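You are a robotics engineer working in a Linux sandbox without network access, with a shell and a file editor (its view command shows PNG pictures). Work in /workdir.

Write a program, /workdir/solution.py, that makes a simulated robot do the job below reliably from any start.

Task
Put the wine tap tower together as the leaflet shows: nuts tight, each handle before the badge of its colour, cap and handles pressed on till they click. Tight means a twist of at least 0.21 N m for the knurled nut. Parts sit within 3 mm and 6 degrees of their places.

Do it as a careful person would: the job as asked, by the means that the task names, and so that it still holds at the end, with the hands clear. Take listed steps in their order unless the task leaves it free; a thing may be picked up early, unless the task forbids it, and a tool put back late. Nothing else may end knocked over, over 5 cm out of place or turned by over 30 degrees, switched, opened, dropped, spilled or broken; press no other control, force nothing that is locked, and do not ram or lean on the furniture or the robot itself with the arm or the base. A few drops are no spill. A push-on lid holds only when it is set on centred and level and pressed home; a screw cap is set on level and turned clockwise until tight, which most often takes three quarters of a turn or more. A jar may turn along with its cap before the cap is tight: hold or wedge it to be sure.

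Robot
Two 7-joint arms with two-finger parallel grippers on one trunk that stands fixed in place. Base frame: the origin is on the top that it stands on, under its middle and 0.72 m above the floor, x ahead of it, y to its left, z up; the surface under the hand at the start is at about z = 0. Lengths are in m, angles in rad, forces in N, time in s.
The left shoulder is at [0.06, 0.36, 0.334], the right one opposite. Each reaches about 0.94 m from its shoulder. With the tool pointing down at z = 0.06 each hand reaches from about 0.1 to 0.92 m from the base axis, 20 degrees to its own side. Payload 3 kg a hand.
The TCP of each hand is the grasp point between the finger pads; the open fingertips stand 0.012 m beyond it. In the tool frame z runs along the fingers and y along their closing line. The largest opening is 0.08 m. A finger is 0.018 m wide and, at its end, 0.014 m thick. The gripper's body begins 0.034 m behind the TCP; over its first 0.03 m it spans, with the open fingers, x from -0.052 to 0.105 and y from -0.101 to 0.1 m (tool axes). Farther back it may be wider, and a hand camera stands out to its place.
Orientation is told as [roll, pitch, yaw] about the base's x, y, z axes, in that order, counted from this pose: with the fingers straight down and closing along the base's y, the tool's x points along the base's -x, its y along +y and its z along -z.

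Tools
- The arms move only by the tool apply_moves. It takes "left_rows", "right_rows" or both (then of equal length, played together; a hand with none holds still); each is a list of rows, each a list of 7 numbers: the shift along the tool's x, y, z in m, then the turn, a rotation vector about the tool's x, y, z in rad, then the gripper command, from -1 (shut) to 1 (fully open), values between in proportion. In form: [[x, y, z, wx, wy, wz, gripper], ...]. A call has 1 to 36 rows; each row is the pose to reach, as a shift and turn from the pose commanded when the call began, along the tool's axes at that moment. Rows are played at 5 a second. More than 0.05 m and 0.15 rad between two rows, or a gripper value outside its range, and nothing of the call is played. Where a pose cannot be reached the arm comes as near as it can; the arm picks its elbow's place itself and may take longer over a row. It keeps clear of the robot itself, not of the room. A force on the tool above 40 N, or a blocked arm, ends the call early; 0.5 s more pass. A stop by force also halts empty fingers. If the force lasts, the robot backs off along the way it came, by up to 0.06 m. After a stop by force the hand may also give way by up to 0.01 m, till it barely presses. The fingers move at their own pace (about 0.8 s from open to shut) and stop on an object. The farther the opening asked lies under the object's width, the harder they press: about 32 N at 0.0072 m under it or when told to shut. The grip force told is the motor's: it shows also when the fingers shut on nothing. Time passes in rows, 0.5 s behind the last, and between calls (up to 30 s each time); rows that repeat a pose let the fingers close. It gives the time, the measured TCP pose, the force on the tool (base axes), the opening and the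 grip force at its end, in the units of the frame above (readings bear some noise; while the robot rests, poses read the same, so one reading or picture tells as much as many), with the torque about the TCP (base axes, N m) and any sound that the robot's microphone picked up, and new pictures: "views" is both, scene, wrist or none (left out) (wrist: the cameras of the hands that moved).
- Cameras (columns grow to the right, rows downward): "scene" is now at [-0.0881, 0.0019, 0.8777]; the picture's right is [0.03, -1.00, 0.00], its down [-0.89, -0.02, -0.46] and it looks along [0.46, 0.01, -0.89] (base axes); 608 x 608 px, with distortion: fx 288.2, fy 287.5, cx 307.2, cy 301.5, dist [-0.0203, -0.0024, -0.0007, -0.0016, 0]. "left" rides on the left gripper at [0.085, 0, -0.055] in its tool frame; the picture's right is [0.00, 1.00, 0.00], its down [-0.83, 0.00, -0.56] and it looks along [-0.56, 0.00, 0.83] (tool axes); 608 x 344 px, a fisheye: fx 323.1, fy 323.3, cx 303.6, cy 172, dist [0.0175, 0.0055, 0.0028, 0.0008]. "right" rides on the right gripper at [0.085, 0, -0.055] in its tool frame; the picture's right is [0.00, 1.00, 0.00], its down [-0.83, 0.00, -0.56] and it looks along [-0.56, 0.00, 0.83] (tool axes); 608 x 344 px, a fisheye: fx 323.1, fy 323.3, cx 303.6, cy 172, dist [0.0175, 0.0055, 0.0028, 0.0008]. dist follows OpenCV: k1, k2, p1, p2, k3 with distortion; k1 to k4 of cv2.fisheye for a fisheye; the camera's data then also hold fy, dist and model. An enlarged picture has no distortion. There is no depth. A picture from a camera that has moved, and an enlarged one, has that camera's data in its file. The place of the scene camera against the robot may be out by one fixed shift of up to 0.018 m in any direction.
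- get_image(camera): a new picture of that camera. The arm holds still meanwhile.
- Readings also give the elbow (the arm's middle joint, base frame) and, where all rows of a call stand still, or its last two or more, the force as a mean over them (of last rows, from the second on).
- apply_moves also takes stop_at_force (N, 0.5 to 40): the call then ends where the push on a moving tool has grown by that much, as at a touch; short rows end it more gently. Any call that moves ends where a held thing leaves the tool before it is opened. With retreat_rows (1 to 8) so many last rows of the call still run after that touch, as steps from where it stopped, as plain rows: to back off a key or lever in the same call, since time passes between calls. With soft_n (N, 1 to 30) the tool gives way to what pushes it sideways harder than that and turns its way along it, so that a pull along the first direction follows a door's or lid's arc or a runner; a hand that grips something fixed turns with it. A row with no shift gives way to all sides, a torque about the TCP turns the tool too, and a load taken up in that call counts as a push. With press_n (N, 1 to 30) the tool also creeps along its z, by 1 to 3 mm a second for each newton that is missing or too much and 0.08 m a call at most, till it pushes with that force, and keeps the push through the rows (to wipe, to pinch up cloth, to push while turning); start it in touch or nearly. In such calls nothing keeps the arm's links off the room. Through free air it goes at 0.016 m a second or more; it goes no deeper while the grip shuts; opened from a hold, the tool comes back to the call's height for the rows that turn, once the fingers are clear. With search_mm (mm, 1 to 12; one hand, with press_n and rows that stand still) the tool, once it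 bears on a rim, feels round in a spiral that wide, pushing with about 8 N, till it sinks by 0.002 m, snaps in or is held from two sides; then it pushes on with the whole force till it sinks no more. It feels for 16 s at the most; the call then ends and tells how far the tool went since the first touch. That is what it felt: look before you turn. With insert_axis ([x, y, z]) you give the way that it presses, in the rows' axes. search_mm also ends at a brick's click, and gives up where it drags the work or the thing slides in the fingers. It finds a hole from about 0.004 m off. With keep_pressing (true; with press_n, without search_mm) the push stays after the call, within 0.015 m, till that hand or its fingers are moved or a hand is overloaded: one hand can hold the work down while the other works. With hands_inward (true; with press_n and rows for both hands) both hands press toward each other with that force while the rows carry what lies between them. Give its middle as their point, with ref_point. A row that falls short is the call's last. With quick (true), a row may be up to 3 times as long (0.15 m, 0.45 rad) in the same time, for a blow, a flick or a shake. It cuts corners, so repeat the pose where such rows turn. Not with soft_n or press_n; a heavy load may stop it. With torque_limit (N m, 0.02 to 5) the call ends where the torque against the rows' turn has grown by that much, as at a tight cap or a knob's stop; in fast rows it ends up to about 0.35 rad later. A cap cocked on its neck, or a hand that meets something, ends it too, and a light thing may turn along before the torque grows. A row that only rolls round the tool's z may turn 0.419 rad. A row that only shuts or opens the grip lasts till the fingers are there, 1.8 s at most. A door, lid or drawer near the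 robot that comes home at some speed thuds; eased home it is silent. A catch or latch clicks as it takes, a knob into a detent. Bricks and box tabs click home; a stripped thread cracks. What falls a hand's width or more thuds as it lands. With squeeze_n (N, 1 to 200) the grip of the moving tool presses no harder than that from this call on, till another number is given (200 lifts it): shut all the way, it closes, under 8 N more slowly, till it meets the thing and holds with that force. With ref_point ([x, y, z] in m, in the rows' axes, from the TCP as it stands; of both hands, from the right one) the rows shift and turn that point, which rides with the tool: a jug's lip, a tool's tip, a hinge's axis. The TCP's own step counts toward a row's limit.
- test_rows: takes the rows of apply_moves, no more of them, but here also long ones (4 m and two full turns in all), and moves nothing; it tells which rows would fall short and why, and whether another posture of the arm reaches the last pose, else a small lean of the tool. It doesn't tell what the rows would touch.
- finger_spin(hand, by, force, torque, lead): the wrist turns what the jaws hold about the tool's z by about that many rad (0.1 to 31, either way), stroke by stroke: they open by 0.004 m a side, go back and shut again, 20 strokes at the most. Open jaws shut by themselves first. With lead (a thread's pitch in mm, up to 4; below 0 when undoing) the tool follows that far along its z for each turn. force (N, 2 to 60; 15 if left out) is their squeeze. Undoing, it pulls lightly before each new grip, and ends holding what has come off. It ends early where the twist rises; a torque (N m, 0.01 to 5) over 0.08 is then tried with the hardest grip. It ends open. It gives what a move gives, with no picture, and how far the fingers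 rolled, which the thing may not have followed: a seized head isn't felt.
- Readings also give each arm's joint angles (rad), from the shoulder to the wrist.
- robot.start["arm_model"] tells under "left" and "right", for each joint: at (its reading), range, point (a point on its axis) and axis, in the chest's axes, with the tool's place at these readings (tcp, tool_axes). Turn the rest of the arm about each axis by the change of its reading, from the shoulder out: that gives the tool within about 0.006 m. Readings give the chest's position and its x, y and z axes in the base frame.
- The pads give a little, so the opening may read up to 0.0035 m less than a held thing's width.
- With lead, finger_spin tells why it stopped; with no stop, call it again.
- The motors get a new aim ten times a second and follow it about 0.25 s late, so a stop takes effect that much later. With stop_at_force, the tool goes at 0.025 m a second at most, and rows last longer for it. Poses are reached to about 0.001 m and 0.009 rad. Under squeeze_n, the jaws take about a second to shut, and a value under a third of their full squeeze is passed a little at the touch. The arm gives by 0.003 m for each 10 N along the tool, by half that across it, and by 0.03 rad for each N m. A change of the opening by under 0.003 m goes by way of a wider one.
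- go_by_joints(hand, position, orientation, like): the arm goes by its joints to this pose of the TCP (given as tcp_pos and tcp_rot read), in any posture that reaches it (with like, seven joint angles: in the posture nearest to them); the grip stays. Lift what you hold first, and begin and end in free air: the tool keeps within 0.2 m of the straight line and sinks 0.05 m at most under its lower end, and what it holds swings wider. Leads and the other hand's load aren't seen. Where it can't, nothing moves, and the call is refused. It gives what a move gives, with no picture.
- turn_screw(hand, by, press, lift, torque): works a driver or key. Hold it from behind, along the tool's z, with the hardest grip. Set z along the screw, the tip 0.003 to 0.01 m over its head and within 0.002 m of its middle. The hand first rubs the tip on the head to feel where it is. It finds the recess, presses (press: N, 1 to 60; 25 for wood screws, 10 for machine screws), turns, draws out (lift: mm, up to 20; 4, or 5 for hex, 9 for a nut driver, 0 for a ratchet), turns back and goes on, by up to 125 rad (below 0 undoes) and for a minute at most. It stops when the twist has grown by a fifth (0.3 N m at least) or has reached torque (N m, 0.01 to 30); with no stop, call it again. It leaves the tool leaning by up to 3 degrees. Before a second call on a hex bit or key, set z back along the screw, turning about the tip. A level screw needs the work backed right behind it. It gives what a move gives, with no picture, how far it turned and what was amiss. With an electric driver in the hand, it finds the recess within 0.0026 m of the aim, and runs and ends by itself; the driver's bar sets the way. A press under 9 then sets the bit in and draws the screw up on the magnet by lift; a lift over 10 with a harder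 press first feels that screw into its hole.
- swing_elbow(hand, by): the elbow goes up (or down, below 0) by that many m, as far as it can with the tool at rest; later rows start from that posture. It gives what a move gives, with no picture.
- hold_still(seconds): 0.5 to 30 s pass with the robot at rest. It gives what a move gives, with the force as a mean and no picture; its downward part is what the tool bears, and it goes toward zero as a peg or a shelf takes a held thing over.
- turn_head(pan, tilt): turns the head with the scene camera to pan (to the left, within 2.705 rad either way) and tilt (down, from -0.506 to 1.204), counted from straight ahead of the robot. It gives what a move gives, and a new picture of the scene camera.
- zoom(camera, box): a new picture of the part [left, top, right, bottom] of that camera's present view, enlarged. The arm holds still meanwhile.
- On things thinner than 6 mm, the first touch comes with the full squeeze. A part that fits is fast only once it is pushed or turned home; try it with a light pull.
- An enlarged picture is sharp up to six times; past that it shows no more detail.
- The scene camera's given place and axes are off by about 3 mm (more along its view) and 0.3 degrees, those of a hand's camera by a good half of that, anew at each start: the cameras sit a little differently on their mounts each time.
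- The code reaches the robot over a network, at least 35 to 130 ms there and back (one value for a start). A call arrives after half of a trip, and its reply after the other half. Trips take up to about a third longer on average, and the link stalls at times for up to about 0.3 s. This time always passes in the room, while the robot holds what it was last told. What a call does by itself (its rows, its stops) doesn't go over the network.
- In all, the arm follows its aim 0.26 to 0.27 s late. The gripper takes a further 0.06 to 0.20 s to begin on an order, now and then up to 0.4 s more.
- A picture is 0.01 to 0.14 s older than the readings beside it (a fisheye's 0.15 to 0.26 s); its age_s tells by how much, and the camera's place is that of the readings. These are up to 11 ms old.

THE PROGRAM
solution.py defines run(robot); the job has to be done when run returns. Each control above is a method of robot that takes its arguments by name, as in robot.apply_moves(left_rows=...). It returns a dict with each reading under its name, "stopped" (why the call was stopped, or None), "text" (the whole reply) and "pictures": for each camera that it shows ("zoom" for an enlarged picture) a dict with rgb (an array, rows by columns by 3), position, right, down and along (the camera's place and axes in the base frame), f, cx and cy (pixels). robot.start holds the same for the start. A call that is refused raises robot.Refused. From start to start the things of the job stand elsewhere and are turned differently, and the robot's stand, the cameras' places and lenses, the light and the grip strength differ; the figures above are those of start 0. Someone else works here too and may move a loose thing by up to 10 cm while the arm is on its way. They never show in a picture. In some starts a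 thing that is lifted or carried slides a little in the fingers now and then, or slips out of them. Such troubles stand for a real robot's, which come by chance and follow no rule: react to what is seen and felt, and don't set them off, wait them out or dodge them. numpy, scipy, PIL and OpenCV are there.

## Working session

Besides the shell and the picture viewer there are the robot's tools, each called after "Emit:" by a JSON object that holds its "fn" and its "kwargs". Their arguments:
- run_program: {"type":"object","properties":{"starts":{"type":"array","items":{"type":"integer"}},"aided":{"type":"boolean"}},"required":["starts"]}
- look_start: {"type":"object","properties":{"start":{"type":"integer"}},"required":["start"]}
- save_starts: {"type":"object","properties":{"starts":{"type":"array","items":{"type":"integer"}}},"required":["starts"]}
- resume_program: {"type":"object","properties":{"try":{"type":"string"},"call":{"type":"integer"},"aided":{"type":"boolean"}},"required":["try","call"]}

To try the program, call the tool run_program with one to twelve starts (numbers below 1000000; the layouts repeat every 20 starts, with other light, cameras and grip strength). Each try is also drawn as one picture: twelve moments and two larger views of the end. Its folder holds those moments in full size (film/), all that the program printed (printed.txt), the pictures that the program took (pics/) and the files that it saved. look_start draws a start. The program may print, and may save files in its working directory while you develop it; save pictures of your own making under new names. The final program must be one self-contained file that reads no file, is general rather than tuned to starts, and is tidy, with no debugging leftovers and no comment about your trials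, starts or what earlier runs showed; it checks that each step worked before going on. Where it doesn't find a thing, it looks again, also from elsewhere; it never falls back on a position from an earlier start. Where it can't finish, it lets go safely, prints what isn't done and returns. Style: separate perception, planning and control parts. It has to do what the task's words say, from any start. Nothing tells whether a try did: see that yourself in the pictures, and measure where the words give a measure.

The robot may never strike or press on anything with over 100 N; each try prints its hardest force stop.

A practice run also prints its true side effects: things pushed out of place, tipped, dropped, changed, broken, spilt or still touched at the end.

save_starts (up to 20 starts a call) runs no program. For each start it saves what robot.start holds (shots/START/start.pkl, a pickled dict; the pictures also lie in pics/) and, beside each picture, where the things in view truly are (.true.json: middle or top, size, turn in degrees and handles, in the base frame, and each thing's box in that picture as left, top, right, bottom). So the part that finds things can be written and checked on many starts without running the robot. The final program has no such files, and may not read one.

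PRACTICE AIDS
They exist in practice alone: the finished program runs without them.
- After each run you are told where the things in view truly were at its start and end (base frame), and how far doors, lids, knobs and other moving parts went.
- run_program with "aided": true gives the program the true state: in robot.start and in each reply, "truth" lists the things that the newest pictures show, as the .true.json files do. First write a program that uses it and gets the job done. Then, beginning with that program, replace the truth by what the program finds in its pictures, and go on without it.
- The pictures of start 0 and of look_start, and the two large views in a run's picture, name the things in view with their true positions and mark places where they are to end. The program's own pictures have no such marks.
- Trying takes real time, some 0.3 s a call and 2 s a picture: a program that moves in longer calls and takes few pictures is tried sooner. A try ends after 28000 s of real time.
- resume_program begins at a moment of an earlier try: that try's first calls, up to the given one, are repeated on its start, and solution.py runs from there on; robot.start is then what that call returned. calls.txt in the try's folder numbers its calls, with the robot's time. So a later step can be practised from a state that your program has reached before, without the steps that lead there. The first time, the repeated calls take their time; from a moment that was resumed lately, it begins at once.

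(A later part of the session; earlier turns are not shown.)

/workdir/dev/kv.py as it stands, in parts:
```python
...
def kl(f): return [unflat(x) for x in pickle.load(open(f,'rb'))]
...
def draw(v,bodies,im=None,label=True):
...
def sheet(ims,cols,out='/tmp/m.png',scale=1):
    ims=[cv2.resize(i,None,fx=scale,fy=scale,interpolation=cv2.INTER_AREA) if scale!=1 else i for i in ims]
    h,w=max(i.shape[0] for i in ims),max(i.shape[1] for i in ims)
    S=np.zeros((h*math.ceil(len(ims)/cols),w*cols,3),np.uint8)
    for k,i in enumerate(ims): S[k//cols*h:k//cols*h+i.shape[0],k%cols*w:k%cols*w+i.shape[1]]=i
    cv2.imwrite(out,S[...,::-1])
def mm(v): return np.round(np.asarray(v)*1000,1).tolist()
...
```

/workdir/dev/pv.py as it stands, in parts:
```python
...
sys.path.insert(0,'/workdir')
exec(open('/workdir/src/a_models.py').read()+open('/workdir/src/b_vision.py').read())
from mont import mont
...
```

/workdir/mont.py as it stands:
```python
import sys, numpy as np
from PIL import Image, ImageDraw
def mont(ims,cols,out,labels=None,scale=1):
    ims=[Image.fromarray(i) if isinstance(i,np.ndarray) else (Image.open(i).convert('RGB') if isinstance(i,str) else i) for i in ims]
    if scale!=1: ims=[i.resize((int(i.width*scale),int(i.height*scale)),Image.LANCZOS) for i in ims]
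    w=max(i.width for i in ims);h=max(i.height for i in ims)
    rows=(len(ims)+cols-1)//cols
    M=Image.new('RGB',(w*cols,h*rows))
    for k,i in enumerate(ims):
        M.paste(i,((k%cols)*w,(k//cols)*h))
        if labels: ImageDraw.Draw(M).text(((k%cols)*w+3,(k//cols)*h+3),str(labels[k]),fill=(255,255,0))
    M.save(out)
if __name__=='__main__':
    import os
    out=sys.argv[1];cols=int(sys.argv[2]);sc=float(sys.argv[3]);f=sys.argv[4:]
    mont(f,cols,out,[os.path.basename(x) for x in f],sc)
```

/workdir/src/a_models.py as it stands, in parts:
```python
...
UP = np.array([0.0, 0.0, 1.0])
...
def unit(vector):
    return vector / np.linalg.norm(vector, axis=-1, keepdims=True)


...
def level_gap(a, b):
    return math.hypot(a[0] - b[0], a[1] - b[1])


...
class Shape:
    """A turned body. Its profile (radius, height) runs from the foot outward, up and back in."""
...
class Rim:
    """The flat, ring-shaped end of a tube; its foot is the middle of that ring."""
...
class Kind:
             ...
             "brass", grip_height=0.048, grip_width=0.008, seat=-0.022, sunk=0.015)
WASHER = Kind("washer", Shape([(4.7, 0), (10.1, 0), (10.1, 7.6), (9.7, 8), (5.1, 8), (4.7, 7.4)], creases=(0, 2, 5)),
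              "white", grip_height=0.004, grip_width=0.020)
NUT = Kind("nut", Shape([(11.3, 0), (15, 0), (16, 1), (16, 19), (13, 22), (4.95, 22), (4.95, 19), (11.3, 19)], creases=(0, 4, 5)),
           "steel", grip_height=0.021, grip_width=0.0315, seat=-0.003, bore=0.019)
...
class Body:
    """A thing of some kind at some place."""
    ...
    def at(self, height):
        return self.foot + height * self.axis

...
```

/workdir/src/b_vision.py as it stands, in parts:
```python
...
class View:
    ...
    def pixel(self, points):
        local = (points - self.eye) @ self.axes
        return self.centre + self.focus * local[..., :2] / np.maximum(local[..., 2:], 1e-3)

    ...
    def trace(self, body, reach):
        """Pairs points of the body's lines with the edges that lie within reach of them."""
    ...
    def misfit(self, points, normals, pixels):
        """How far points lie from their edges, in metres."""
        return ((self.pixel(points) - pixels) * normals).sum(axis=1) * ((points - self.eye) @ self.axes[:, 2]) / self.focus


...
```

```bash
cd /workdir; grep -v '^.\{14\}      ' runs/025_start0/printed.txt | cut -c1-200
```

```text
[  26   38.3] calib [1.3, 0.4, 0.8, 0.2, 0.7, 0.5] [333.6, 182.4, 204.7]
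[  50   75.6] calib [-0.0, -1.2, 1.0, -9.2, 3.3, -9.2] [333.5, -81.4, 203.7]
[  62   97.5] tower [[333.6, 182.4, 204.7], [333.4, 94.2, 204.3], [333.7, 6.5, 204.0], [333.5, -81.4, 203.7]] [433.5, 50.5, 232.2] ['green', 'yellow', 'pink', 'red']
[  75  121.6] survey [321.6, -271.1, 33.5] 5.5s
[  86  137.5] survey [298.2, 368.5, 24.8] 4.6s
[  87  137.5] choose left cap [ 0.402 -0.249  0.045 -0.4    0.2  ] cost 0.68 yaw -0.40 4.1s [-0.  -0.5  0.1  2.5  0.1  1.6  0.1]
[  89  151.4]    miss left [4.9, -0.6, -6.2] [0.004 0.004] goal [ 0.402 -0.284  0.261 -0.4    0.2  ] rows 14 T 4.1 [ 0.77  0.87  0.49  1.01 -0.23  1.49  0.77]
[  95  156.8]   again cap mid [401.5, -249.6, 30.6] tilt 0.0 sc 0.90 moved [-0.5, -0.4, 1.3]
[ 111  175.9]   inhand cap mid [433.4, 51.8, 273.2] tilt 0.5 sc 0.68 dfoot [0.4, -0.2, 1.7] dmid [0.5, -0.1, 1.7] nominal  1.5s
[ 114  181.0]   feel True tcp [433.9, 52.2, 265.1] foot [433.5, 52.2, 230.3] F [-0.6, -0.3, -1.2] w 0.0234
[ 115  184.0]    > stopped in row 4 (left hand): it sank and bears again, or is held from two sides; the commanded pose is now the measured one
[ 115  184.0]   press 4 {'search_mm': 3} foot [434.0, 50.6, 223.6] F [0.3, -1.3, 1.0]
[ 116  185.0]   feel True tcp [434.4, 50.3, 258.4] foot [434.3, 50.4, 223.6] F [1.0, -0.6, -0.5] w 0.0234
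[ 117  186.4]   press 12 {} foot [434.5, 50.3, 223.4] F [-3.4, 0.2, 9.3]
[ 118  187.8]    > heard: snap
[ 118  187.8]   press 20 {} foot [434.0, 50.0, 221.7] F [-8.7, 0.5, 17.6]
[ 120  190.8]    miss left [0.3, 2.3, -7.1] [ 0.    -0.001] goal [ 0.434  0.05   0.306 -0.398  0.195] rows 5 T 1.6 [ 0.2  -0.05  0.46  2.18  0.08  1.2   0.23]
[ 123  192.7]   mounted cap mid [433.6, 50.6, 242.8] tilt 0.2 sc 0.81 dfoot [-0.0, 0.1, 0.6] dtip [0.1, 0.1, 0.6]
done: the cap
[ 124  192.7] choose left lever [0.343 0.344 0.057 0.    0.2  ] cost 0.36 yaw 0.00 6.9s [ 0.2 -0.1  0.5  2.2  0.1  1.2  0.2]
[ 129  207.5]   again lever mid [344.2, 344.3, 37.1] tilt 0.0 sc 0.90 | err [0.2, 0.3, -0.9] ttilt 0 moved [1.2, -0.0, 0.1]
[ 149  230.2]   inhand lever mid [331.1, 182.9, 241.5] tilt 7.6 sc 0.57 | err [-2.9, -0.1, 4.5] ttilt 0 dfoot [-6.6, 0.3, -10.1] dmid [-2.8, 0.2, -10.4] nominal  | err [-0.1, -0.3, 14.9] ttilt 0 1.1s
[ 155  235.8]   inhand lever mid [336.0, 182.4, 241.6] tilt 9.5 sc 0.61 | err [-1.0, 0.4, 2.6] ttilt 8 dfoot [7.0, -0.3, -1.9] dmid [2.1, -0.2, -2.3] nominal  | err [-3.1, 0.6, 4.9] ttilt 8 0.8s
[ 160  240.5]   inhand lever mid [333.8, 182.4, 242.8] tilt 1.6 sc 0.65 | err [-0.2, 0.4, 0.8] ttilt 2 dfoot [-0.6, 0.2, -1.5] dmid [0.3, 0.2, -1.5] nominal  | err [-0.5, 0.2, 2.4] ttilt 2 0.8s
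[ 163  246.9]   feel True tcp [334.5, 181.0, 247.1] foot [333.3, 181.2, 183.1] F [0.1, 0.2, 0.8] w 0.007
[ 167  250.5]   mounted lever mid [333.0, 182.2, 211.9] tilt 0.4 sc 0.88 | err [-1.0, 0.2, -0.1] ttilt 0 dfoot [-0.8, -0.1, -0.3] dtip [-0.4, -0.1, -0.3]
done: the lever of tap 1
[ 170  257.6] choose right washer [0.301 0.331 0.021 0.    0.   ] cost 1.04 yaw 0.00 3.1s [-0.  -0.4 -0.2  1.5 -0.1  2.  -0.2]
[ 178  271.6]   again washer mid [300.8, 331.6, 12.4] tilt 0.0 sc 0.80 | err [-1.2, 0.6, 0.4] ttilt 0 moved [-0.6, 0.7, -0.1]
[ 193  288.6]   inhand washer mid [336.4, 182.2, 264.8] tilt 29.8 sc 0.72 | err [1.4, 0.2, 1.8] ttilt 0 dfoot [1.3, -0.0, 1.6] dmid [3.2, 0.0, 1.1] nominal  | err [-1.8, 0.2, 0.7] ttilt 0 0.8s
[ 197  293.0]   inhand washer mid [331.9, 182.0, 252.2] tilt 28.4 sc 0.60 | err [-1.1, -0.0, -0.8] ttilt 30 dfoot [0.6, 0.2, -1.9] dmid [-1.3, 0.2, -2.4] nominal  | err [0.2, -0.2, 1.6] ttilt 30 0.8s
[ 203  303.6]   feel True tcp [332.5, 182.0, 216.8] foot [334.0, 182.2, 204.3] F [0.0, 0.5, 0.5] w 0.0185
[ 207  307.2]   mounted washer mid [333.8, 182.6, 207.6] tilt 0.2 sc 0.53 | err [-0.2, 0.6, -0.4] ttilt 0 dfoot [0.2, 0.3, -1.1] dtip [0.2, 0.3, -1.1]
done: the washer of tap 1
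[ 211  322.0] choose left nut [ 0.264 -0.184  0.029  0.    -0.3  ] cost 1.51 yaw 0.40 6.3s [-0.1 -0.4 -0.2  1.6 -0.1  2.  -0.3]
[ 218  332.4]   again nut mid [267.3, -183.4, 17.2] tilt 0.0 sc 0.73 | err [1.3, 0.6, -1.8] ttilt 0 moved [2.5, 0.8, 0.1]
[ 238  355.5]   inhand nut mid [333.3, 180.4, 273.5] tilt 0.6 sc 0.88 | err [0.3, 0.4, -0.5] ttilt 0 dfoot [-0.7, 0.1, 1.6] dmid [-0.7, 0.1, 1.6] nominal  | err [1.1, 0.3, -2.2] ttilt 0 0.9s
[ 244  365.5]   feel True tcp [333.5, 181.8, 224.9] foot [332.8, 181.9, 203.8] F [-0.3, 0.9, 0.3] w 0.0316
[ 245  370.1]    > stopped in row 4 (left hand): it sank and bears again, or is held from two sides; the commanded pose is now the measured one
[ 245  370.1]   press 4 {'search_mm': 3} foot [332.8, 182.1, 201.6] F [0.3, -0.3, 0.2]
[ 249  373.8]   mounted nut mid [334.0, 182.4, 212.2] tilt 0.4 sc 0.64 | err [0.0, 0.4, 0.2] ttilt 0 dfoot [0.5, 0.1, -0.5] dtip [0.4, 0.0, -0.5]
[ 249  373.8]   strokes [ 0.81 -1.59]
[ 302  478.2]   roll 0.06 True lim 0.11 total 19.3 [(0.206, -61.0)]
[ 306  485.6]   roll 0.15 True lim 0.32 total 19.5 [(0.206, -66.0)]
[ 310  492.3]   roll 0.15 True lim 0.32 total 19.6 [(0.206, -67.0)]
[ 314  496.4]   mounted nut mid [333.7, 182.4, 206.5] tilt 0.3 sc 0.58 | err [-0.3, 0.4, 0.5] ttilt 0 dfoot [0.2, 0.1, -0.1] dtip [0.1, -0.0, -0.1]
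done: the nut of tap 1
[ 315  496.4] choose left lever [0.343 0.396 0.058 0.    0.1  ] cost 0.47 yaw 0.00 4.8s [ 0.1 -0.7  0.5  2.8  0.4  1.   1. ]
[ 320  509.6]   again lever mid [343.7, 396.4, 37.5] tilt 0.0 sc 0.92 | err [-0.3, 0.4, -0.5] ttilt 0 moved [0.9, 0.0, 0.1]
[ 333  528.0]    miss left [-3.2, -5.9, -3.6] [-0.005  0.004] goal [0.333 0.094 0.334 0.    0.099] rows 8 T 2.2 [ 0.21 -0.52  0.5   2.52  0.32  1.2   0.5 ]
[ 337  531.0]   inhand lever mid [335.0, 95.3, 254.5] tilt 0.5 sc 0.72 | err [1.0, 0.3, -0.5] ttilt 0 dfoot [1.7, 0.4, -0.3] dmid [2.0, 0.3, -0.3] nominal  | err [-1.0, -0.0, -0.3] ttilt 0 1.6s
[ 341  538.9]   feel True tcp [332.3, 94.5, 231.2] foot [334.3, 94.8, 181.8] F [0.2, 0.1, 0.7] w 0.0075
[ 345  542.5]   mounted lever mid [332.7, 94.9, 212.5] tilt 0.3 sc 0.82 | err [-1.3, 0.9, 0.5] ttilt 0 dfoot [-0.9, 0.7, 0.6] dtip [-0.5, 0.7, 0.6]
done: the lever of tap 2
[ 346  542.5] choose left lever [0.343 0.448 0.058 0.    0.1  ] cost 0.61 yaw 0.00 3.2s [ 0.2 -0.5  0.5  2.6  0.3  1.   0.5]
[ 351  553.0]   again lever mid [343.8, 448.4, 37.7] tilt 0.0 sc 0.91 | err [-0.2, 0.4, -0.3] ttilt 0 moved [1.1, -0.0, 0.1]
[ 364  570.8]   inhand lever mid [335.4, 7.8, 253.0] tilt 0.2 sc 0.61 | err [-0.6, 0.8, 1.0] ttilt 0 dfoot [0.2, 0.3, 0.6] dmid [0.3, 0.2, 0.6] nominal  | err [-0.9, 0.5, 0.3] ttilt 0 1.0s
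[ 369  578.8]   feel True tcp [333.4, 6.4, 231.7] foot [333.3, 6.7, 183.1] F [-0.4, 0.4, 0.6] w 0.0077
[ 373  582.9]   mounted lever mid [332.8, 6.8, 212.2] tilt 0.4 sc 0.85 | err [-1.2, 0.8, 0.2] ttilt 0 dfoot [-1.1, 0.3, 0.7] dtip [-0.7, 0.3, 0.7]
done: the lever of tap 3
[ 376  590.5] choose right lever [ 0.343  0.292  0.057 -0.8   -0.2  ] cost 1.54 yaw -0.80 3.0s [-0.  -0.4 -0.2  1.6 -0.1  2.  -0.2]
[ 384  604.4]   again lever mid [343.4, 292.5, 36.9] tilt 0.0 sc 0.84 | err [-0.6, 0.5, -1.1] ttilt 0 moved [0.3, 0.4, 0.0]
[ 397  622.2]   inhand lever mid [334.1, -80.2, 251.9] tilt 1.6 sc 0.88 | err [-0.9, 0.8, -0.1] ttilt 0 dfoot [0.1, -0.0, -0.4] dmid [-0.3, 0.5, -0.4] nominal  | err [-0.6, 0.3, 0.3] ttilt 0 0.4s
[ 403  630.5]   feel True tcp [333.9, -81.9, 232.6] foot [333.5, -81.7, 181.4] F [0.6, 0.7, 0.1] w 0.0077
[ 407  634.8]   mounted lever mid [333.5, -81.9, 210.7] tilt 0.3 sc 0.86 | err [-0.5, 0.1, -1.3] ttilt 0 dfoot [-0.1, -0.6, -0.5] dtip [0.1, -0.4, -0.5]
done: the lever of tap 4
[ 408  634.8] choose right washer [0.263 0.292 0.032 1.148 0.3  ] cost 0.88 yaw 0.60 2.7s [ 1.3 -0.5 -0.4  2.6 -0.4  1.   2. ]
[ 414  646.8]   again washer mid [262.5, 290.6, 22.7] tilt 9.1 sc 0.73 | err [-1.5, -1.4, 2.7] ttilt 0 moved [-0.5, -1.1, -0.0]
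[ 430  665.2]   inhand washer mid [335.4, 98.5, 260.1] tilt 10.9 sc 0.70 | err [0.4, 1.5, -1.9] ttilt 9 dfoot [3.2, 2.9, -4.1] dmid [2.6, 2.5, -4.2] nominal  | err [-2.2, -1.0, 2.4] ttilt 9 1.1s
[ 433  668.6]   inhand washer mid [332.8, 95.0, 256.1] tilt 0.1 sc 0.70 | err [-0.2, 1.0, -1.9] ttilt 2 dfoot [-0.0, 0.2, 0.4] dmid [-0.0, 0.2, 0.4] nominal  | err [-0.2, 0.8, -2.3] ttilt 2 1.0s
[ 434  674.8]   feel True tcp [332.9, 92.4, 220.4] foot [333.6, 93.9, 202.5] F [-0.7, 0.0, -0.4] w 0.019
[ 438  678.4]   mounted washer mid [333.1, 94.0, 207.8] tilt 0.2 sc 0.47 | err [-0.9, -0.0, -0.2] ttilt 0 dfoot [-0.3, -0.2, -0.5] dtip [-0.3, -0.2, -0.5]
  the washer is not in its place
[ 441  686.9] choose left washer [ 0.28   0.437  0.025 -0.6    0.5  ] cost 1.51 yaw -1.20 1.7s [-0.  -0.4 -0.2  1.5 -0.1  2.  -0.3]
[ 446  693.9]   again washer mid [280.1, 437.6, 13.0] tilt 0.0 sc 0.94 | err [-0.9, 0.6, 1.0] ttilt 0 moved [1.0, -0.1, 0.0]
[ 461  712.4]   inhand washer mid [331.1, 94.6, 262.8] tilt 1.2 sc 0.73 | err [-0.9, -0.4, 0.8] ttilt 0 dfoot [-0.3, -0.4, -0.6] dmid [-0.3, -0.3, -0.6] nominal  | err [-0.5, -0.1, 1.4] ttilt 0 1.1s
[ 467  722.1]   feel True tcp [334.7, 93.8, 228.8] foot [334.1, 94.2, 212.2] F [0.3, -0.2, 0.0] w 0.0193
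[ 468  727.1]    > stopped in row 4 (left hand): it sank and bears again, or is held from two sides; the commanded pose is now the measured one
[ 468  727.1]   press 4 {'search_mm': 3} foot [332.5, 96.3, 212.9] F [0.1, -1.0, -0.2]
[ 469  733.0]    > stopped in row 4 (left hand): it sank and bears again, or is held from two sides; the commanded pose is now the measured one
[ 469  733.0]   press 4 {'search_mm': 5} foot [334.8, 95.0, 212.5] F [-1.3, -0.6, 1.1]
[ 473  737.4]   inhand washer mid [333.3, 95.2, 264.7] tilt 0.7 sc 0.75 | err [-0.7, 0.2, 0.7] ttilt 1 dfoot [0.4, -0.2, 0.2] dmid [0.3, -0.1, 0.2] nominal  | err [-1.0, 0.4, 0.5] ttilt 1 1.0s
[ 478  743.7]   feel True tcp [332.5, 95.1, 258.0] foot [332.1, 95.6, 241.6] F [-0.2, -1.4, 0.1] w 0.0193
[ 479  755.0]    > stopped in row 4 (left hand): it sank and bears again, or is held from two sides; the commanded pose is now the measured one
[ 479  755.0]   press 4 {'search_mm': 3} foot [332.3, 93.4, 212.8] F [0.5, 0.0, 0.1]
[ 480  756.0]   feel True tcp [332.6, 92.7, 229.2] foot [332.3, 93.3, 212.8] F [0.6, 0.0, 0.1] w 0.0193
[ 481  760.9]    > stopped in row 4 (left hand): it sank and bears again, or is held from two sides; the commanded pose is now the measured one
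[ 481  760.9]   press 4 {'search_mm': 5} foot [334.3, 95.9, 212.4] F [1.1, -1.2, 0.9]
[ 485  765.3]   inhand washer mid [332.6, 95.2, 264.0] tilt 1.8 sc 0.78 | err [-0.4, 0.2, 1.0] ttilt 1 dfoot [-0.2, -0.1, 0.3] dmid [-0.2, 0.1, 0.3] nominal  | err [-0.2, 0.2, 0.7] ttilt 1 1.0s
[ 487  771.7]   feel True tcp [333.8, 93.3, 228.8] foot [333.1, 94.3, 212.7] F [-0.5, -0.4, 0.9] w 0.0189
[ 488  776.9]    > stopped in row 4 (left hand): it sank and bears again, or is held from two sides; the commanded pose is now the measured one
[ 488  776.9]   press 4 {'search_mm': 3} foot [334.4, 95.6, 212.9] F [-0.9, -0.6, 1.0]
[ 489  786.8]    > stopped in row 4 (left hand): it sank and bears again, or is held from two sides; the commanded pose is now the measured one
[ 489  786.8]   press 4 {'search_mm': 5} foot [331.9, 93.8, 213.0] F [0.5, -0.6, 0.7]
  the washer does not go home
[ 500  804.3]   feel True tcp [279.1, 437.6, 32.4] foot [278.1, 438.0, 16.3] F [0.2, -0.3, 0.1] w 0.0183
[ 510  812.6] survey [279.1, 437.7, 9.0] 8.5s
[ 511  812.6] choose left washer [ 0.282  0.436  0.026 -0.6    0.5  ] cost 1.21 yaw -1.20 1.9s [-0.  -0.5 -0.   2.6 -0.   1.6 -0. ]
[ 514  826.0]   again washer mid [281.5, 436.6, 14.2] tilt 0.0 sc 0.97 | err [-0.5, 0.6, 2.2] ttilt 0 moved [0.6, 0.5, -0.0]
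[ 531  846.2]   inhand washer mid [332.3, 94.3, 263.0] tilt 1.0 sc 0.69 | err [-0.7, 0.3, -0.0] ttilt 0 dfoot [-0.4, -0.7, -1.7] dmid [-0.4, -0.7, -1.8] nominal  | err [-0.3, 0.9, 1.7] ttilt 0 1.3s
[ 537  856.0]   feel True tcp [333.8, 94.1, 229.9] foot [333.1, 94.3, 212.3] F [0.4, -0.4, 0.6] w 0.0188
[ 538  862.2]    > stopped in row 4 (left hand): it sank and bears again, or is held from two sides; the commanded pose is now the measured one
[ 538  862.2]   press 4 {'search_mm': 3} foot [331.4, 93.5, 213.1] F [1.5, -1.2, 0.9]
[ 539  870.5]    > stopped in row 4 (left hand): it sank and bears again, or is held from two sides; the commanded pose is now the measured one
[ 539  870.5]   press 4 {'search_mm': 5} foot [332.3, 92.4, 212.5] F [0.9, 0.2, 1.1]
[ 543  874.9]   inhand washer mid [333.2, 95.8, 264.2] tilt 0.5 sc 0.77 | err [-0.8, -0.2, 0.2] ttilt 2 dfoot [0.4, -0.0, 0.1] dmid [0.4, -0.0, 0.1] nominal  | err [-1.2, -0.2, 0.2] ttilt 2 1.0s
[ 547  880.5]   feel True tcp [332.0, 94.6, 259.0] foot [331.8, 94.5, 241.4] F [0.0, 0.4, 0.5] w 0.0185
[ 548  897.5]   press 4 {'search_mm': 3} foot [332.1, 92.9, 241.3] F [0.5, 0.8, 3.1]
[ 549  907.7]    > stopped in row 4 (left hand): it sank and bears again, or is held from two sides; the commanded pose is now the measured one
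[ 549  907.7]   press 4 {'search_mm': 5} foot [333.2, 92.5, 212.5] F [0.4, 1.1, 1.0]
[ 550  908.7]   feel True tcp [333.6, 92.4, 230.0] foot [333.3, 92.6, 212.4] F [-0.6, 1.1, 1.4] w 0.0183
[ 554  913.1]   inhand washer mid [332.3, 95.4, 264.5] tilt 1.4 sc 0.77 | err [0.3, 0.4, 0.5] ttilt 0 dfoot [0.0, -0.2, 0.1] dmid [-0.0, -0.1, 0.1] nominal  | err [0.3, 0.5, 0.4] ttilt 0 0.7s
[ 560  922.3]   feel True tcp [335.5, 93.7, 229.8] foot [335.1, 94.0, 212.3] F [0.1, 0.4, 0.8] w 0.0183
[ 561  926.2]    > stopped in row 4 (left hand): it sank and bears again, or is held from two sides; the commanded pose is now the measured one
[ 561  926.2]   press 4 {'search_mm': 3} foot [332.0, 94.9, 212.6] F [1.2, -0.6, 0.2]
[ 562  934.5]    > stopped in row 4 (left hand): it sank and bears again, or is held from two sides; the commanded pose is now the measured one
[ 562  934.5]   press 4 {'search_mm': 5} foot [332.2, 93.2, 212.2] F [1.7, 1.5, 0.6]
  the washer does not go home
[ 573  951.0]   feel True tcp [282.3, 435.8, 25.8] foot [281.9, 435.8, 8.3] F [0.3, -0.2, 0.3] w 0.0188
[ 583  959.9] survey [280.9, 436.1, 10.2] 10.3s
[ 584  959.9] choose left washer [ 0.281  0.434  0.027 -0.6    0.5  ] cost 1.21 yaw -1.20 1.5s [-0.1 -0.5 -0.   2.6 -0.   1.6 -0.1]
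[ 587  974.5]   again washer mid [281.0, 435.7, 14.8] tilt 0.0 sc 0.97 | err [-1.0, 0.7, 2.8] ttilt 0 moved [0.5, 0.8, -0.0]
[ 602  993.3]   inhand washer mid [334.0, 94.9, 260.4] tilt 1.4 sc 0.78 | err [-0.0, -0.1, 0.4] ttilt 0 dfoot [0.3, -1.1, -2.2] dmid [0.3, -1.0, -2.2] nominal  | err [-0.4, 0.9, 2.6] ttilt 0 0.9s
[ 606  997.0]   inhand washer mid [332.5, 95.2, 256.3] tilt 0.3 sc 0.77 | err [-0.5, 0.2, 0.3] ttilt 2 dfoot [-0.4, -0.1, -0.0] dmid [-0.4, -0.1, -0.0] nominal  | err [-0.1, 0.3, 0.3] ttilt 2 0.8s
[ 607 1002.2]   feel True tcp [335.0, 94.9, 230.0] foot [334.5, 94.8, 212.6] F [-1.0, 0.1, 1.5] w 0.0185
[ 608 1011.2]    > stopped in row 4 (left hand): it sank and bears again, or is held from two sides; the commanded pose is now the measured one
[ 608 1011.2]   press 4 {'search_mm': 3} foot [332.1, 92.7, 212.5] F [0.5, 1.0, 0.3]
[ 609 1017.7]    > stopped in row 4 (left hand): it sank and bears again, or is held from two sides; the commanded pose is now the measured one
[ 609 1017.7]   press 4 {'search_mm': 5} foot [331.6, 93.7, 212.7] F [1.8, 0.3, 1.1]
[ 613 1022.1]   inhand washer mid [333.6, 94.2, 264.5] tilt 1.9 sc 0.76 | err [-0.4, 0.2, 0.5] ttilt 1 dfoot [0.4, -0.2, 0.6] dmid [0.3, -0.1, 0.6] nominal  | err [-0.8, 0.3, -0.1] ttilt 1 0.8s
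[ 619 1031.2]   feel True tcp [334.6, 93.6, 230.0] foot [334.3, 93.7, 213.2] F [0.1, -0.9, 0.6] w 0.0185
[ 620 1037.4]    > stopped in row 4 (left hand): it sank and bears again, or is held from two sides; the commanded pose is now the measured one
[ 620 1037.4]   press 4 {'search_mm': 3} foot [334.5, 92.6, 213.2] F [0.2, 0.7, 1.9]
[ 621 1042.2]    > stopped in row 4 (left hand): it sank and bears again, or is held from two sides; the commanded pose is now the measured one
[ 621 1042.2]   press 4 {'search_mm': 5} foot [335.1, 95.0, 213.1] F [0.6, 0.5, -0.5]
[ 625 1046.7]   inhand washer mid [331.4, 95.7, 263.8] tilt 0.7 sc 0.80 | err [-0.6, 0.7, 0.8] ttilt 0 dfoot [-0.1, 0.5, -0.1] dmid [-0.1, 0.5, -0.1] nominal  | err [-0.5, 0.2, 0.9] ttilt 0 0.4s
[ 627 1050.0]   feel True tcp [332.2, 92.2, 258.5] foot [331.8, 93.0, 241.6] F [0.0, 0.1, 1.1] w 0.0185
[ 628 1064.1]    > stopped in row 4 (left hand): it sank and bears again, or is held from two sides; the commanded pose is now the measured one
[ 628 1064.1]   press 4 {'search_mm': 3} foot [334.1, 92.7, 213.1] F [-0.1, -0.2, -0.1]
[ 629 1065.1]   feel True tcp [334.5, 91.9, 230.0] foot [334.1, 92.7, 213.1] F [0.0, 0.4, 0.4] w 0.0185
[ 630 1069.9]    > stopped in row 4 (left hand): it sank and bears again, or is held from two sides; the commanded pose is now the measured one
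[ 630 1069.9]   press 4 {'search_mm': 5} foot [335.1, 95.2, 212.8] F [-1.3, 0.1, 1.1]
  the washer does not go home
[ 641 1087.6]   feel True tcp [283.7, 434.9, 25.6] foot [283.0, 435.3, 8.7] F [0.7, 0.9, -0.4] w 0.0185
[ 652 1096.6] survey [280.5, 435.0, 10.9] 6.7s
[ 653 1096.6] choose left washer [ 0.283  0.435  0.025 -0.6    0.5  ] cost 1.29 yaw -1.20 1.1s [-0.1 -0.5  0.   2.6 -0.   1.6 -0.1]
[ 656 1107.6]   again washer mid [282.8, 435.5, 13.6] tilt 0.0 sc 0.97 | err [-0.2, 0.5, 1.6] ttilt 0 moved [0.8, 0.4, -0.0]
[ 672 1127.2]   inhand washer mid [333.8, 94.5, 260.8] tilt 1.0 sc 0.78 | err [-0.2, 0.5, 0.8] ttilt 0 dfoot [0.0, -0.5, -0.9] dmid [-0.0, -0.4, -0.9] nominal  | err [-0.2, 0.9, 1.7] ttilt 0 0.9s
[ 675 1132.0]   feel True tcp [332.4, 93.3, 258.0] foot [331.9, 94.4, 241.4] F [-0.5, -0.1, 0.4] w 0.0185
[ 676 1149.0]   press 4 {'search_mm': 3} foot [331.9, 93.5, 241.7] F [0.3, 0.1, 4.5]
[ 677 1162.0]    > stopped in row 4 (left hand): it sank and bears again, or is held from two sides; the commanded pose is now the measured one
[ 677 1162.0]   press 4 {'search_mm': 5} foot [334.1, 93.1, 212.8] F [-0.8, 0.5, 0.8]
[ 678 1163.0]   feel True tcp [335.0, 92.0, 229.3] foot [334.2, 93.2, 212.8] F [0.7, 0.3, 0.8] w 0.0185
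[ 682 1167.4]   inhand washer mid [332.5, 94.6, 264.2] tilt 0.3 sc 0.72 | err [-0.5, -0.4, 0.2] ttilt 1 dfoot [-0.3, -0.2, 0.0] dmid [-0.3, -0.2, 0.0] nominal  | err [-0.2, -0.2, 0.1] ttilt 1 0.5s
[ 684 1173.2]   feel True tcp [334.3, 93.0, 229.2] foot [333.3, 94.0, 212.7] F [1.2, 0.0, 0.6] w 0.0185
[ 685 1178.2]    > stopped in row 4 (left hand): it sank and bears again, or is held from two sides; the commanded pose is now the measured one
[ 685 1178.2]   press 4 {'search_mm': 3} foot [335.1, 93.5, 212.8] F [-1.2, 0.0, 0.9]
[ 686 1187.1]    > stopped in row 4 (left hand): it sank and bears again, or is held from two sides; the commanded pose is now the measured one
[ 686 1187.1]   press 4 {'search_mm': 5} foot [333.3, 92.3, 212.9] F [0.7, 2.5, 1.2]
[ 690 1191.6]   inhand washer mid [332.8, 95.0, 263.3] tilt 0.4 sc 0.79 | err [-0.2, 0.0, 0.3] ttilt 1 dfoot [0.4, 0.1, -0.3] dmid [0.4, 0.1, -0.3] nominal  | err [-0.6, -0.1, 0.6] ttilt 1 0.4s
[ 692 1197.3]   feel True tcp [334.7, 93.2, 229.0] foot [334.2, 94.3, 212.2] F [0.0, 0.2, 0.9] w 0.0185
[ 693 1203.0]    > stopped in row 4 (left hand): it sank and bears again, or is held from two sides; the commanded pose is now the measured one
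[ 693 1203.0]   press 4 {'search_mm': 3} foot [333.7, 92.6, 212.5] F [0.4, 1.0, 1.0]
[ 694 1209.6]    > stopped in row 4 (left hand): it sank and bears again, or is held from two sides; the commanded pose is now the measured one
[ 694 1209.6]   press 4 {'search_mm': 5} foot [335.3, 94.4, 212.3] F [-1.1, 0.2, 0.5]
  the washer does not go home
[ 703 1226.0]   feel True tcp [282.9, 434.0, 25.1] foot [281.9, 434.7, 8.3] F [0.6, -0.3, 0.3] w 0.0185
[ 713 1235.0] survey [282.0, 435.2, 9.6] 6.6s
[ 714 1235.0] choose left washer [ 0.282  0.434  0.025 -0.6    0.5  ] cost 1.24 yaw -1.20 1.4s [-0.1 -0.5  0.   2.6 -0.   1.6 -0.1]
[ 718 1246.8]   again washer mid [281.7, 434.8, 13.0] tilt 0.0 sc 0.97 | err [-0.3, -0.2, 1.0] ttilt 0 moved [0.6, 0.2, -0.0]
[ 734 1266.2]   inhand washer mid [332.5, 95.5, 264.2] tilt 1.4 sc 0.73 | err [-0.5, -0.5, 0.2] ttilt 0 dfoot [-0.5, -0.4, -0.3] dmid [-0.5, -0.3, -0.3] nominal  | err [0.0, -0.2, 0.5] ttilt 0 0.9s
[ 738 1274.0]   feel True tcp [334.9, 91.7, 229.4] foot [333.8, 92.8, 212.6] F [0.0, 1.0, 0.4] w 0.0185
[ 739 1278.6]    > stopped in row 4 (left hand): it sank and bears again, or is held from two sides; the commanded pose is now the measured one
[ 739 1278.6]   press 4 {'search_mm': 3} foot [331.8, 94.7, 213.0] F [1.1, -0.4, -0.2]
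[ 740 1284.0]    > stopped in row 4 (left hand): it sank and bears again, or is held from two sides; the commanded pose is now the measured one
[ 740 1284.0]   press 4 {'search_mm': 5} foot [334.7, 95.4, 212.6] F [-1.0, -0.4, 1.4]
[ 744 1288.5]   inhand washer mid [334.1, 94.7, 263.0] tilt 0.7 sc 0.79 | err [0.1, -0.3, -0.0] ttilt 1 dfoot [0.5, 0.0, -0.1] dmid [0.4, 0.1, -0.1] nominal  | err [-0.4, -0.4, 0.1] ttilt 1 1.5s
[ 746 1295.5]   feel True tcp [333.7, 91.9, 229.3] foot [333.1, 93.2, 212.4] F [0.1, 0.3, 0.3] w 0.0185
[ 747 1300.0]    > stopped in row 4 (left hand): it sank and bears again, or is held from two sides; the commanded pose is now the measured one
[ 747 1300.0]   press 4 {'search_mm': 3} foot [334.9, 95.6, 212.7] F [-1.7, -1.4, 1.3]
[ 748 1309.2]    > stopped in row 4 (left hand): it sank and bears again, or is held from two sides; the commanded pose is now the measured one
[ 748 1309.2]   press 4 {'search_mm': 5} foot [333.8, 92.6, 212.6] F [0.6, 2.4, 0.3]
[ 752 1313.7]   inhand washer mid [333.2, 94.6, 264.5] tilt 0.1 sc 0.76 | err [-0.8, 0.6, 0.5] ttilt 1 dfoot [-0.0, -0.2, 0.2] dmid [-0.0, -0.2, 0.2] nominal  | err [-0.8, 0.8, 0.3] ttilt 1 1.0s
[ 758 1323.1]   feel True tcp [335.3, 91.6, 229.4] foot [334.6, 92.7, 212.7] F [-0.1, -0.7, -0.2] w 0.0185
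[ 759 1329.4]    > stopped in row 4 (left hand): it sank and bears again, or is held from two sides; the commanded pose is now the measured one
[ 759 1329.4]   press 4 {'search_mm': 3} foot [333.7, 91.9, 212.8] F [-0.5, 1.8, 0.7]
[ 760 1337.4]    > stopped in row 4 (left hand): it sank and bears again, or is held from two sides; the commanded pose is now the measured one
[ 760 1337.4]   press 4 {'search_mm': 5} foot [333.6, 92.1, 212.8] F [0.6, 0.9, 0.8]
  the washer does not go home
[ 766 1351.2]   feel True tcp [281.7, 433.9, 25.2] foot [280.5, 434.4, 8.5] F [-0.2, -0.6, -0.6] w 0.0185
Traceback (most recent call last):
  File "solution.py", line 1602, in run
    try: _run(robot)
  File "solution.py", line 1498, in run
    Job(robot).run()
  File "solution.py", line 1491, in run
    fit()
  File "solution.py", line 1485, in <lambda>
    yield f"the {name} of tap {number + 1}", number, lambda fit=fit, number=number: fit(number)
  File "solution.py", line 1467, in fit_washer
    self.mount(self.on_tap(WASHER, number))
  File "solution.py", line 1384, in mount
    raise Trouble(f"the {seat.kind.name} could not be put on")
<run_path>.Trouble: the washer could not be put on

[ 768 1354.0] END cpu 164
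```

```bash
cd /workdir/runs/025_start0 && python3 ../../mont.py /tmp/m.png 4 0.75 d0149_inhand.jpg d0160_inhand.jpg d0337_inhand.jpg d0167_mounted.jpg d0193_inhand.jpg d0430_inhand.jpg d0414_again.jpg d0438_mounted.jpg d0178_again.jpg d0218_again.jpg d0249_mounted.jpg d0314_mounted.jpg
```

```text
(no output)
```

View /tmp/m.png

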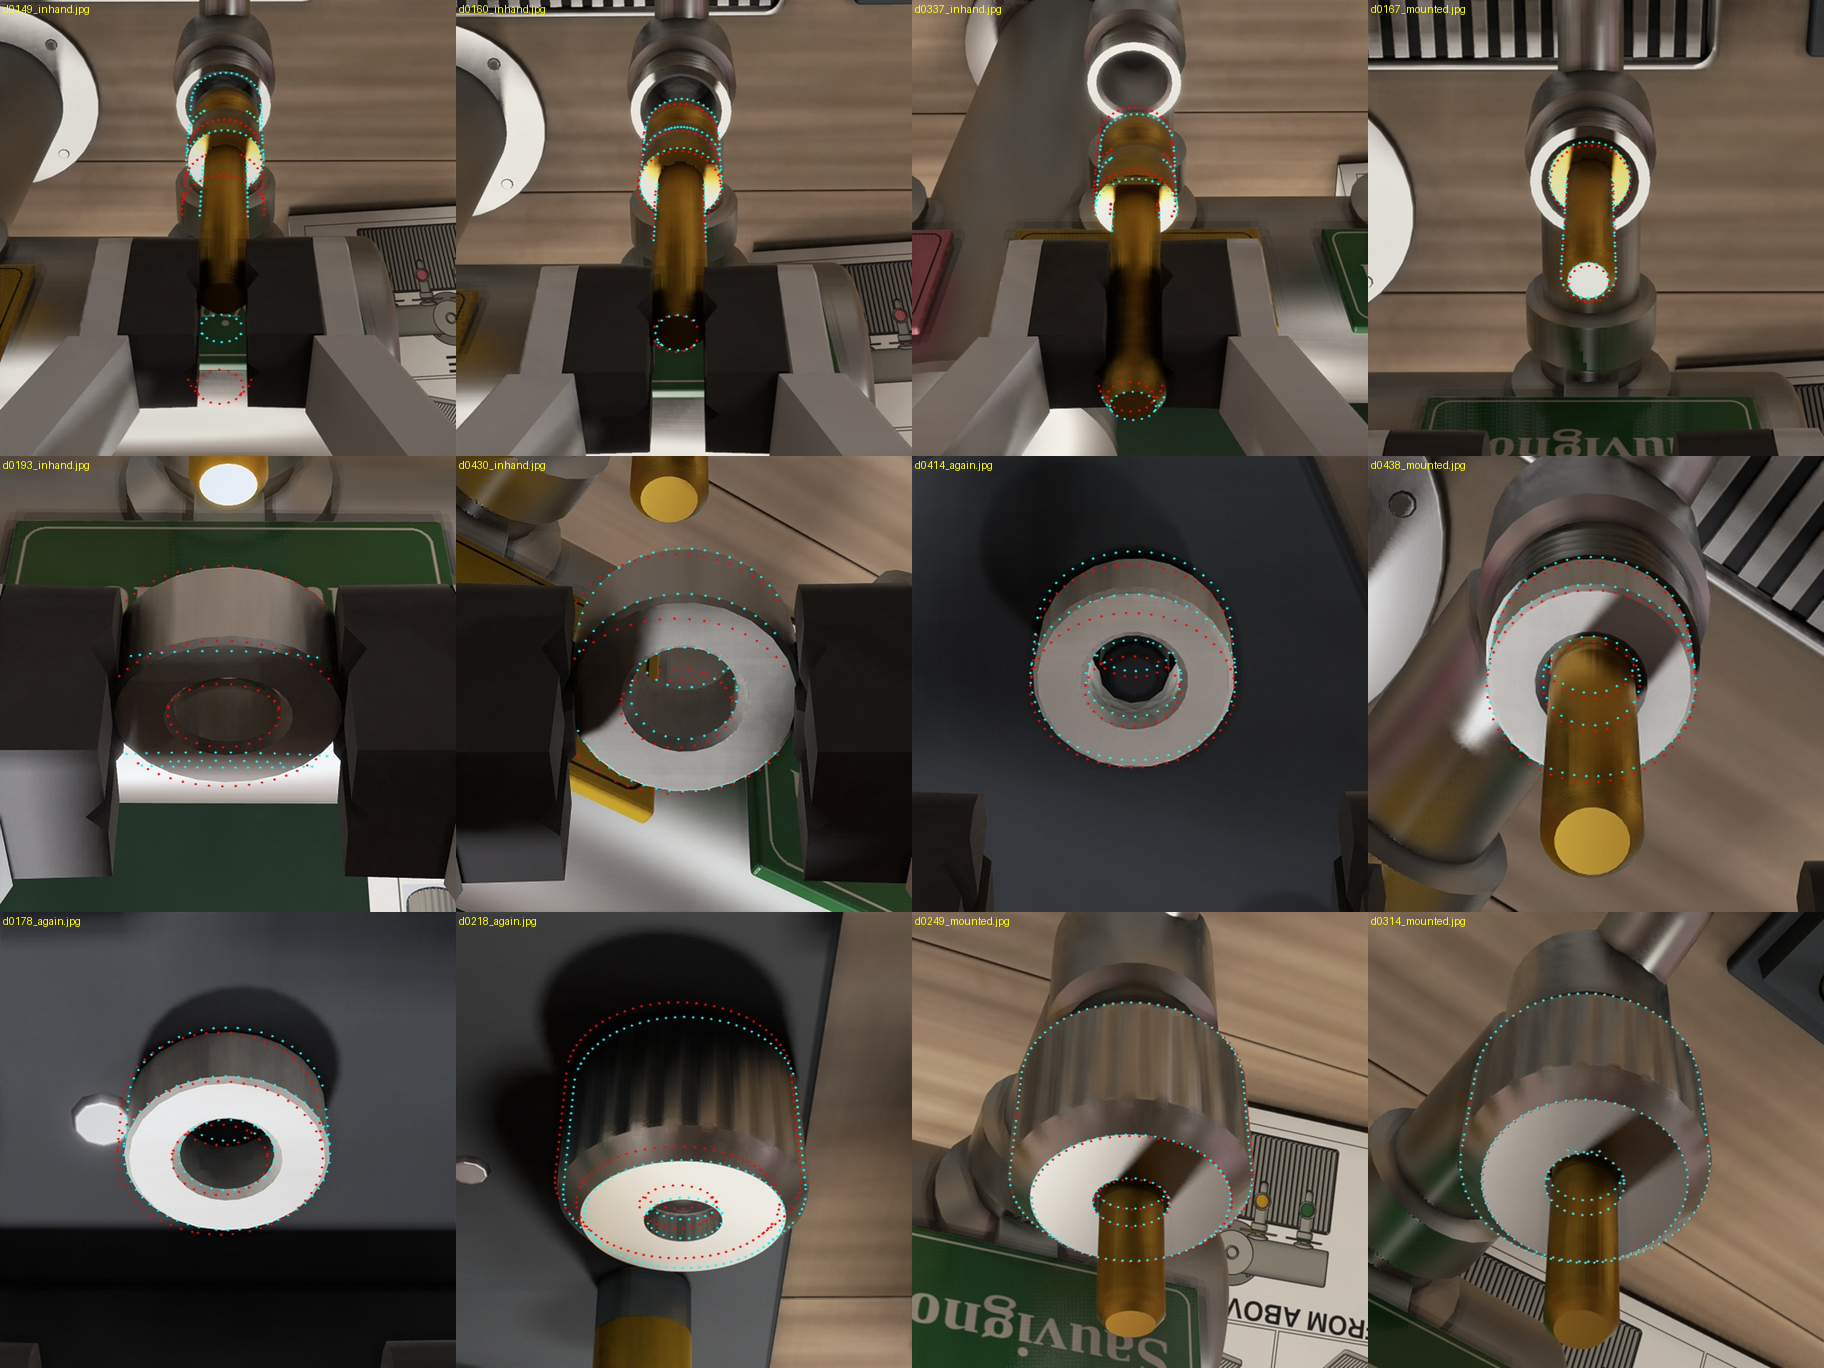

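```bash
cd /workdir && cat > /tmp/prof.py <<'E'
exec(open('/workdir/dev/kv.py').read())
E=pickle.load(open('/tmp/E.pkl','rb'))
def ring(views,rad,foot,free,reaches=(0.0006,0.0004,0.0003)):
    K=Kind('r',Rim(rad),'steel'); body=Body(K,np.array(foot,float))
    for reach in reaches:
        tr=[vv.trace(body,reach) for vv in views]
        def f(t):
            out=[vv.misfit(body.foot+(p-body.foot)*(1+t[3]/K.shape.radius)+t[:3],n,px) for vv,(p,n,px) in zip(views,tr)]
            return np.concatenate([np.concatenate(out)/0.0001,t/np.array(free)])
        t=least_squares(f,np.zeros(4),loss='soft_l1',x_scale=1e-3).x
        K=Kind('r',Rim((K.shape.radius+t[3])*1000),'steel'); body=Body(K,body.foot+t[:3])
    return body
ims=[]
def plane(v,c,r,n=400):
    g=np.linspace(-r,r,n); P=c+np.stack([*np.meshgrid(g,g),np.zeros((n,n))],-1)
    return cv2.remap(v.rgb,v.pixel(P).astype(np.float32),None,cv2.INTER_CUBIC)
def section(v,foot,r,h0,h1,s=12000):
    d=(v.eye-foot)*[1,1,0]; side=unit(np.cross(UP,d))
    a=np.arange(-r,r,1/s); z=np.arange(h1,h0,-1/s)
    P=foot+a[None,:,None]*side+z[:,None,None]*UP
    return cv2.remap(v.rgb,v.pixel(P).astype(np.float32),None,cv2.INTER_CUBIC)
for f in ('k0178_again','k0446_again','k0414_again'):
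    b,v,r,tr=kl(f'/workdir/runs/025_start0/{f}.pkl')
    z=0.024 if '414' in f else 0.016
    t=min((t for t in tr if 'washer' in t['name']),key=lambda t:level_gap(t['centre'],b.middle))
    c=np.array([t['centre'][0]-.0005,t['centre'][1]+.0004,z])
    o=ring([v],9.4,c,[.001,.001,1e-6,.001]); i=ring([v],5.4,o.foot,[.0002,.0002,1e-6,.001])
    print(f,mm(o.foot),mm(o.kind.shape.radius),mm(i.foot),mm(i.kind.shape.radius))
    im=plane(v,o.foot,.012,600)
    for k in range(-12,13): cv2.line(im,(300+25*k,295),(300+25*k,305),(255,0,0),1); cv2.line(im,(295,300+25*k),(305,300+25*k),(255,0,0),1)
    ims.append(im)
sheet(ims,3)
E
python3 /tmp/prof.py
```

```text
k0178_again [301.3, 331.6, 16.0] 9.7 [301.3, 331.6, 16.0] 5.4
k0446_again [280.6, 437.3, 16.0] 9.9 [280.7, 437.2, 16.0] 5.3
k0414_again [263.3, 292.6, 24.0] 9.7 [263.3, 292.7, 24.0] 5.3
```

View /tmp/m.png

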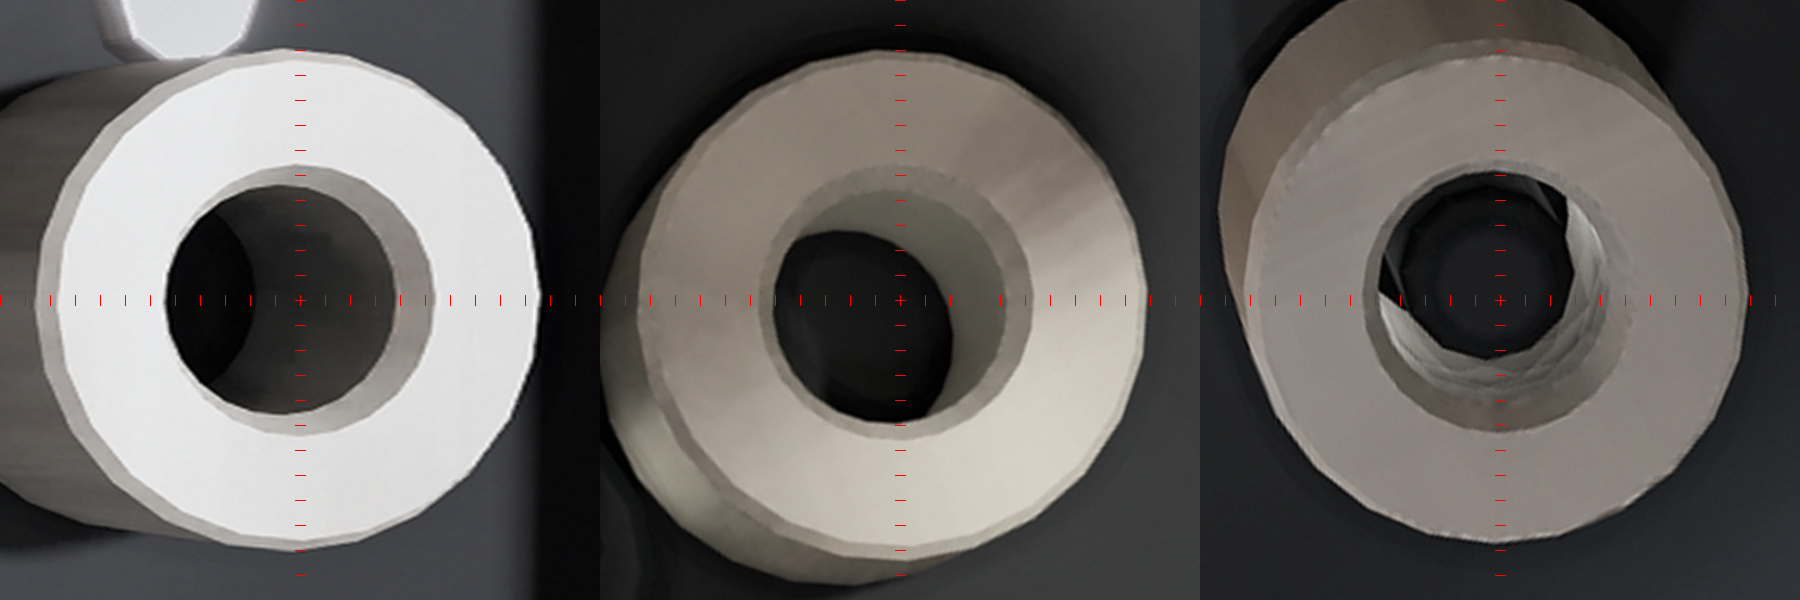

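```bash
cd /workdir && python3 - <<'E'
s=open('src/a_models.py').read()
old=s[s.index('WASHER = Kind('):s.index('NUT = Kind(')]
new='''WASHER = Kind("washer", Shape([(5.4, 0), (9.55, 0), (10, 0.5), (10, 7.5), (9.55, 8), (5.4, 8), (4.6, 7.2), (4.6, 0.8)],
                              creases=(3, 4, 5, 6)),
              "white", grip_height=0.004, grip_width=0.020)
'''
s=s.replace(old,new)
open('src/a_models.py','w').write(s)
E
cat > /tmp/prof2.py <<'E'
exec(open('/tmp/prof.py').read().split("for f in ('k0178")[0])
R='/workdir/runs/025_start0/'
# lever mounted: truth known
for f,c in (('k0167_mounted',[.3336,.1824]),('k0373_mounted',[.3337,.0065]),('k0407_mounted',[.3335,-.0814])):
    b,v,r,tr=kl(R+f+'.pkl')
    top=ring([v],3.1,r.tip,[.001,.001,.001,.0002],(0.0008,.0005,.0003))
    sh=ring([v],7.3,r.at(.022),[.001,.001,.001,.0002],(0.0008,.0005,.0003))
    rim=ring([v],11,[*c,.204],[.001,.001,.001,.00001],(0.0008,.0005,.0003))
    print(f,'fit',mm(r.foot),mm(r.tip),'top',mm(top.foot),mm(top.kind.shape.radius),'sh',mm(sh.foot),mm(sh.kind.shape.radius),'rim',mm(rim.foot))
    ims.append(cv2.resize(draw(v,[r],label=False)[100:500,150:450],None,fx=2,fy=2,interpolation=cv2.INTER_CUBIC))
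for f in ('k0337_inhand','k0397_inhand','k0364_inhand'):
    b,v,r,tr=kl(R+f+'.pkl')
    ims.append(cv2.resize(v.rgb[60:460,150:450],None,fx=2,fy=2,interpolation=cv2.INTER_CUBIC))
sheet(ims,3)
E
python3 /tmp/prof2.py
```

```text
k0167_mounted fit [332.8, 182.2, 182.4] [333.2, 182.3, 241.4] top [333.2, 182.2, 241.3] 3.0 sh [332.8, 182.2, 204.5] 7.4 rim [333.4, 182.3, 204.5]
k0373_mounted fit [332.6, 6.8, 182.7] [333.0, 6.8, 241.7] top [333.1, 6.8, 241.7] 3.0 sh [332.7, 6.8, 204.8] 7.4 rim [333.3, 6.4, 204.9]
k0407_mounted fit [333.4, -82.0, 181.2] [333.6, -81.8, 240.2] top [333.5, -81.6, 240.3] 3.0 sh [333.3, -81.8, 203.4] 7.3 rim [333.9, -81.9, 203.1]
```

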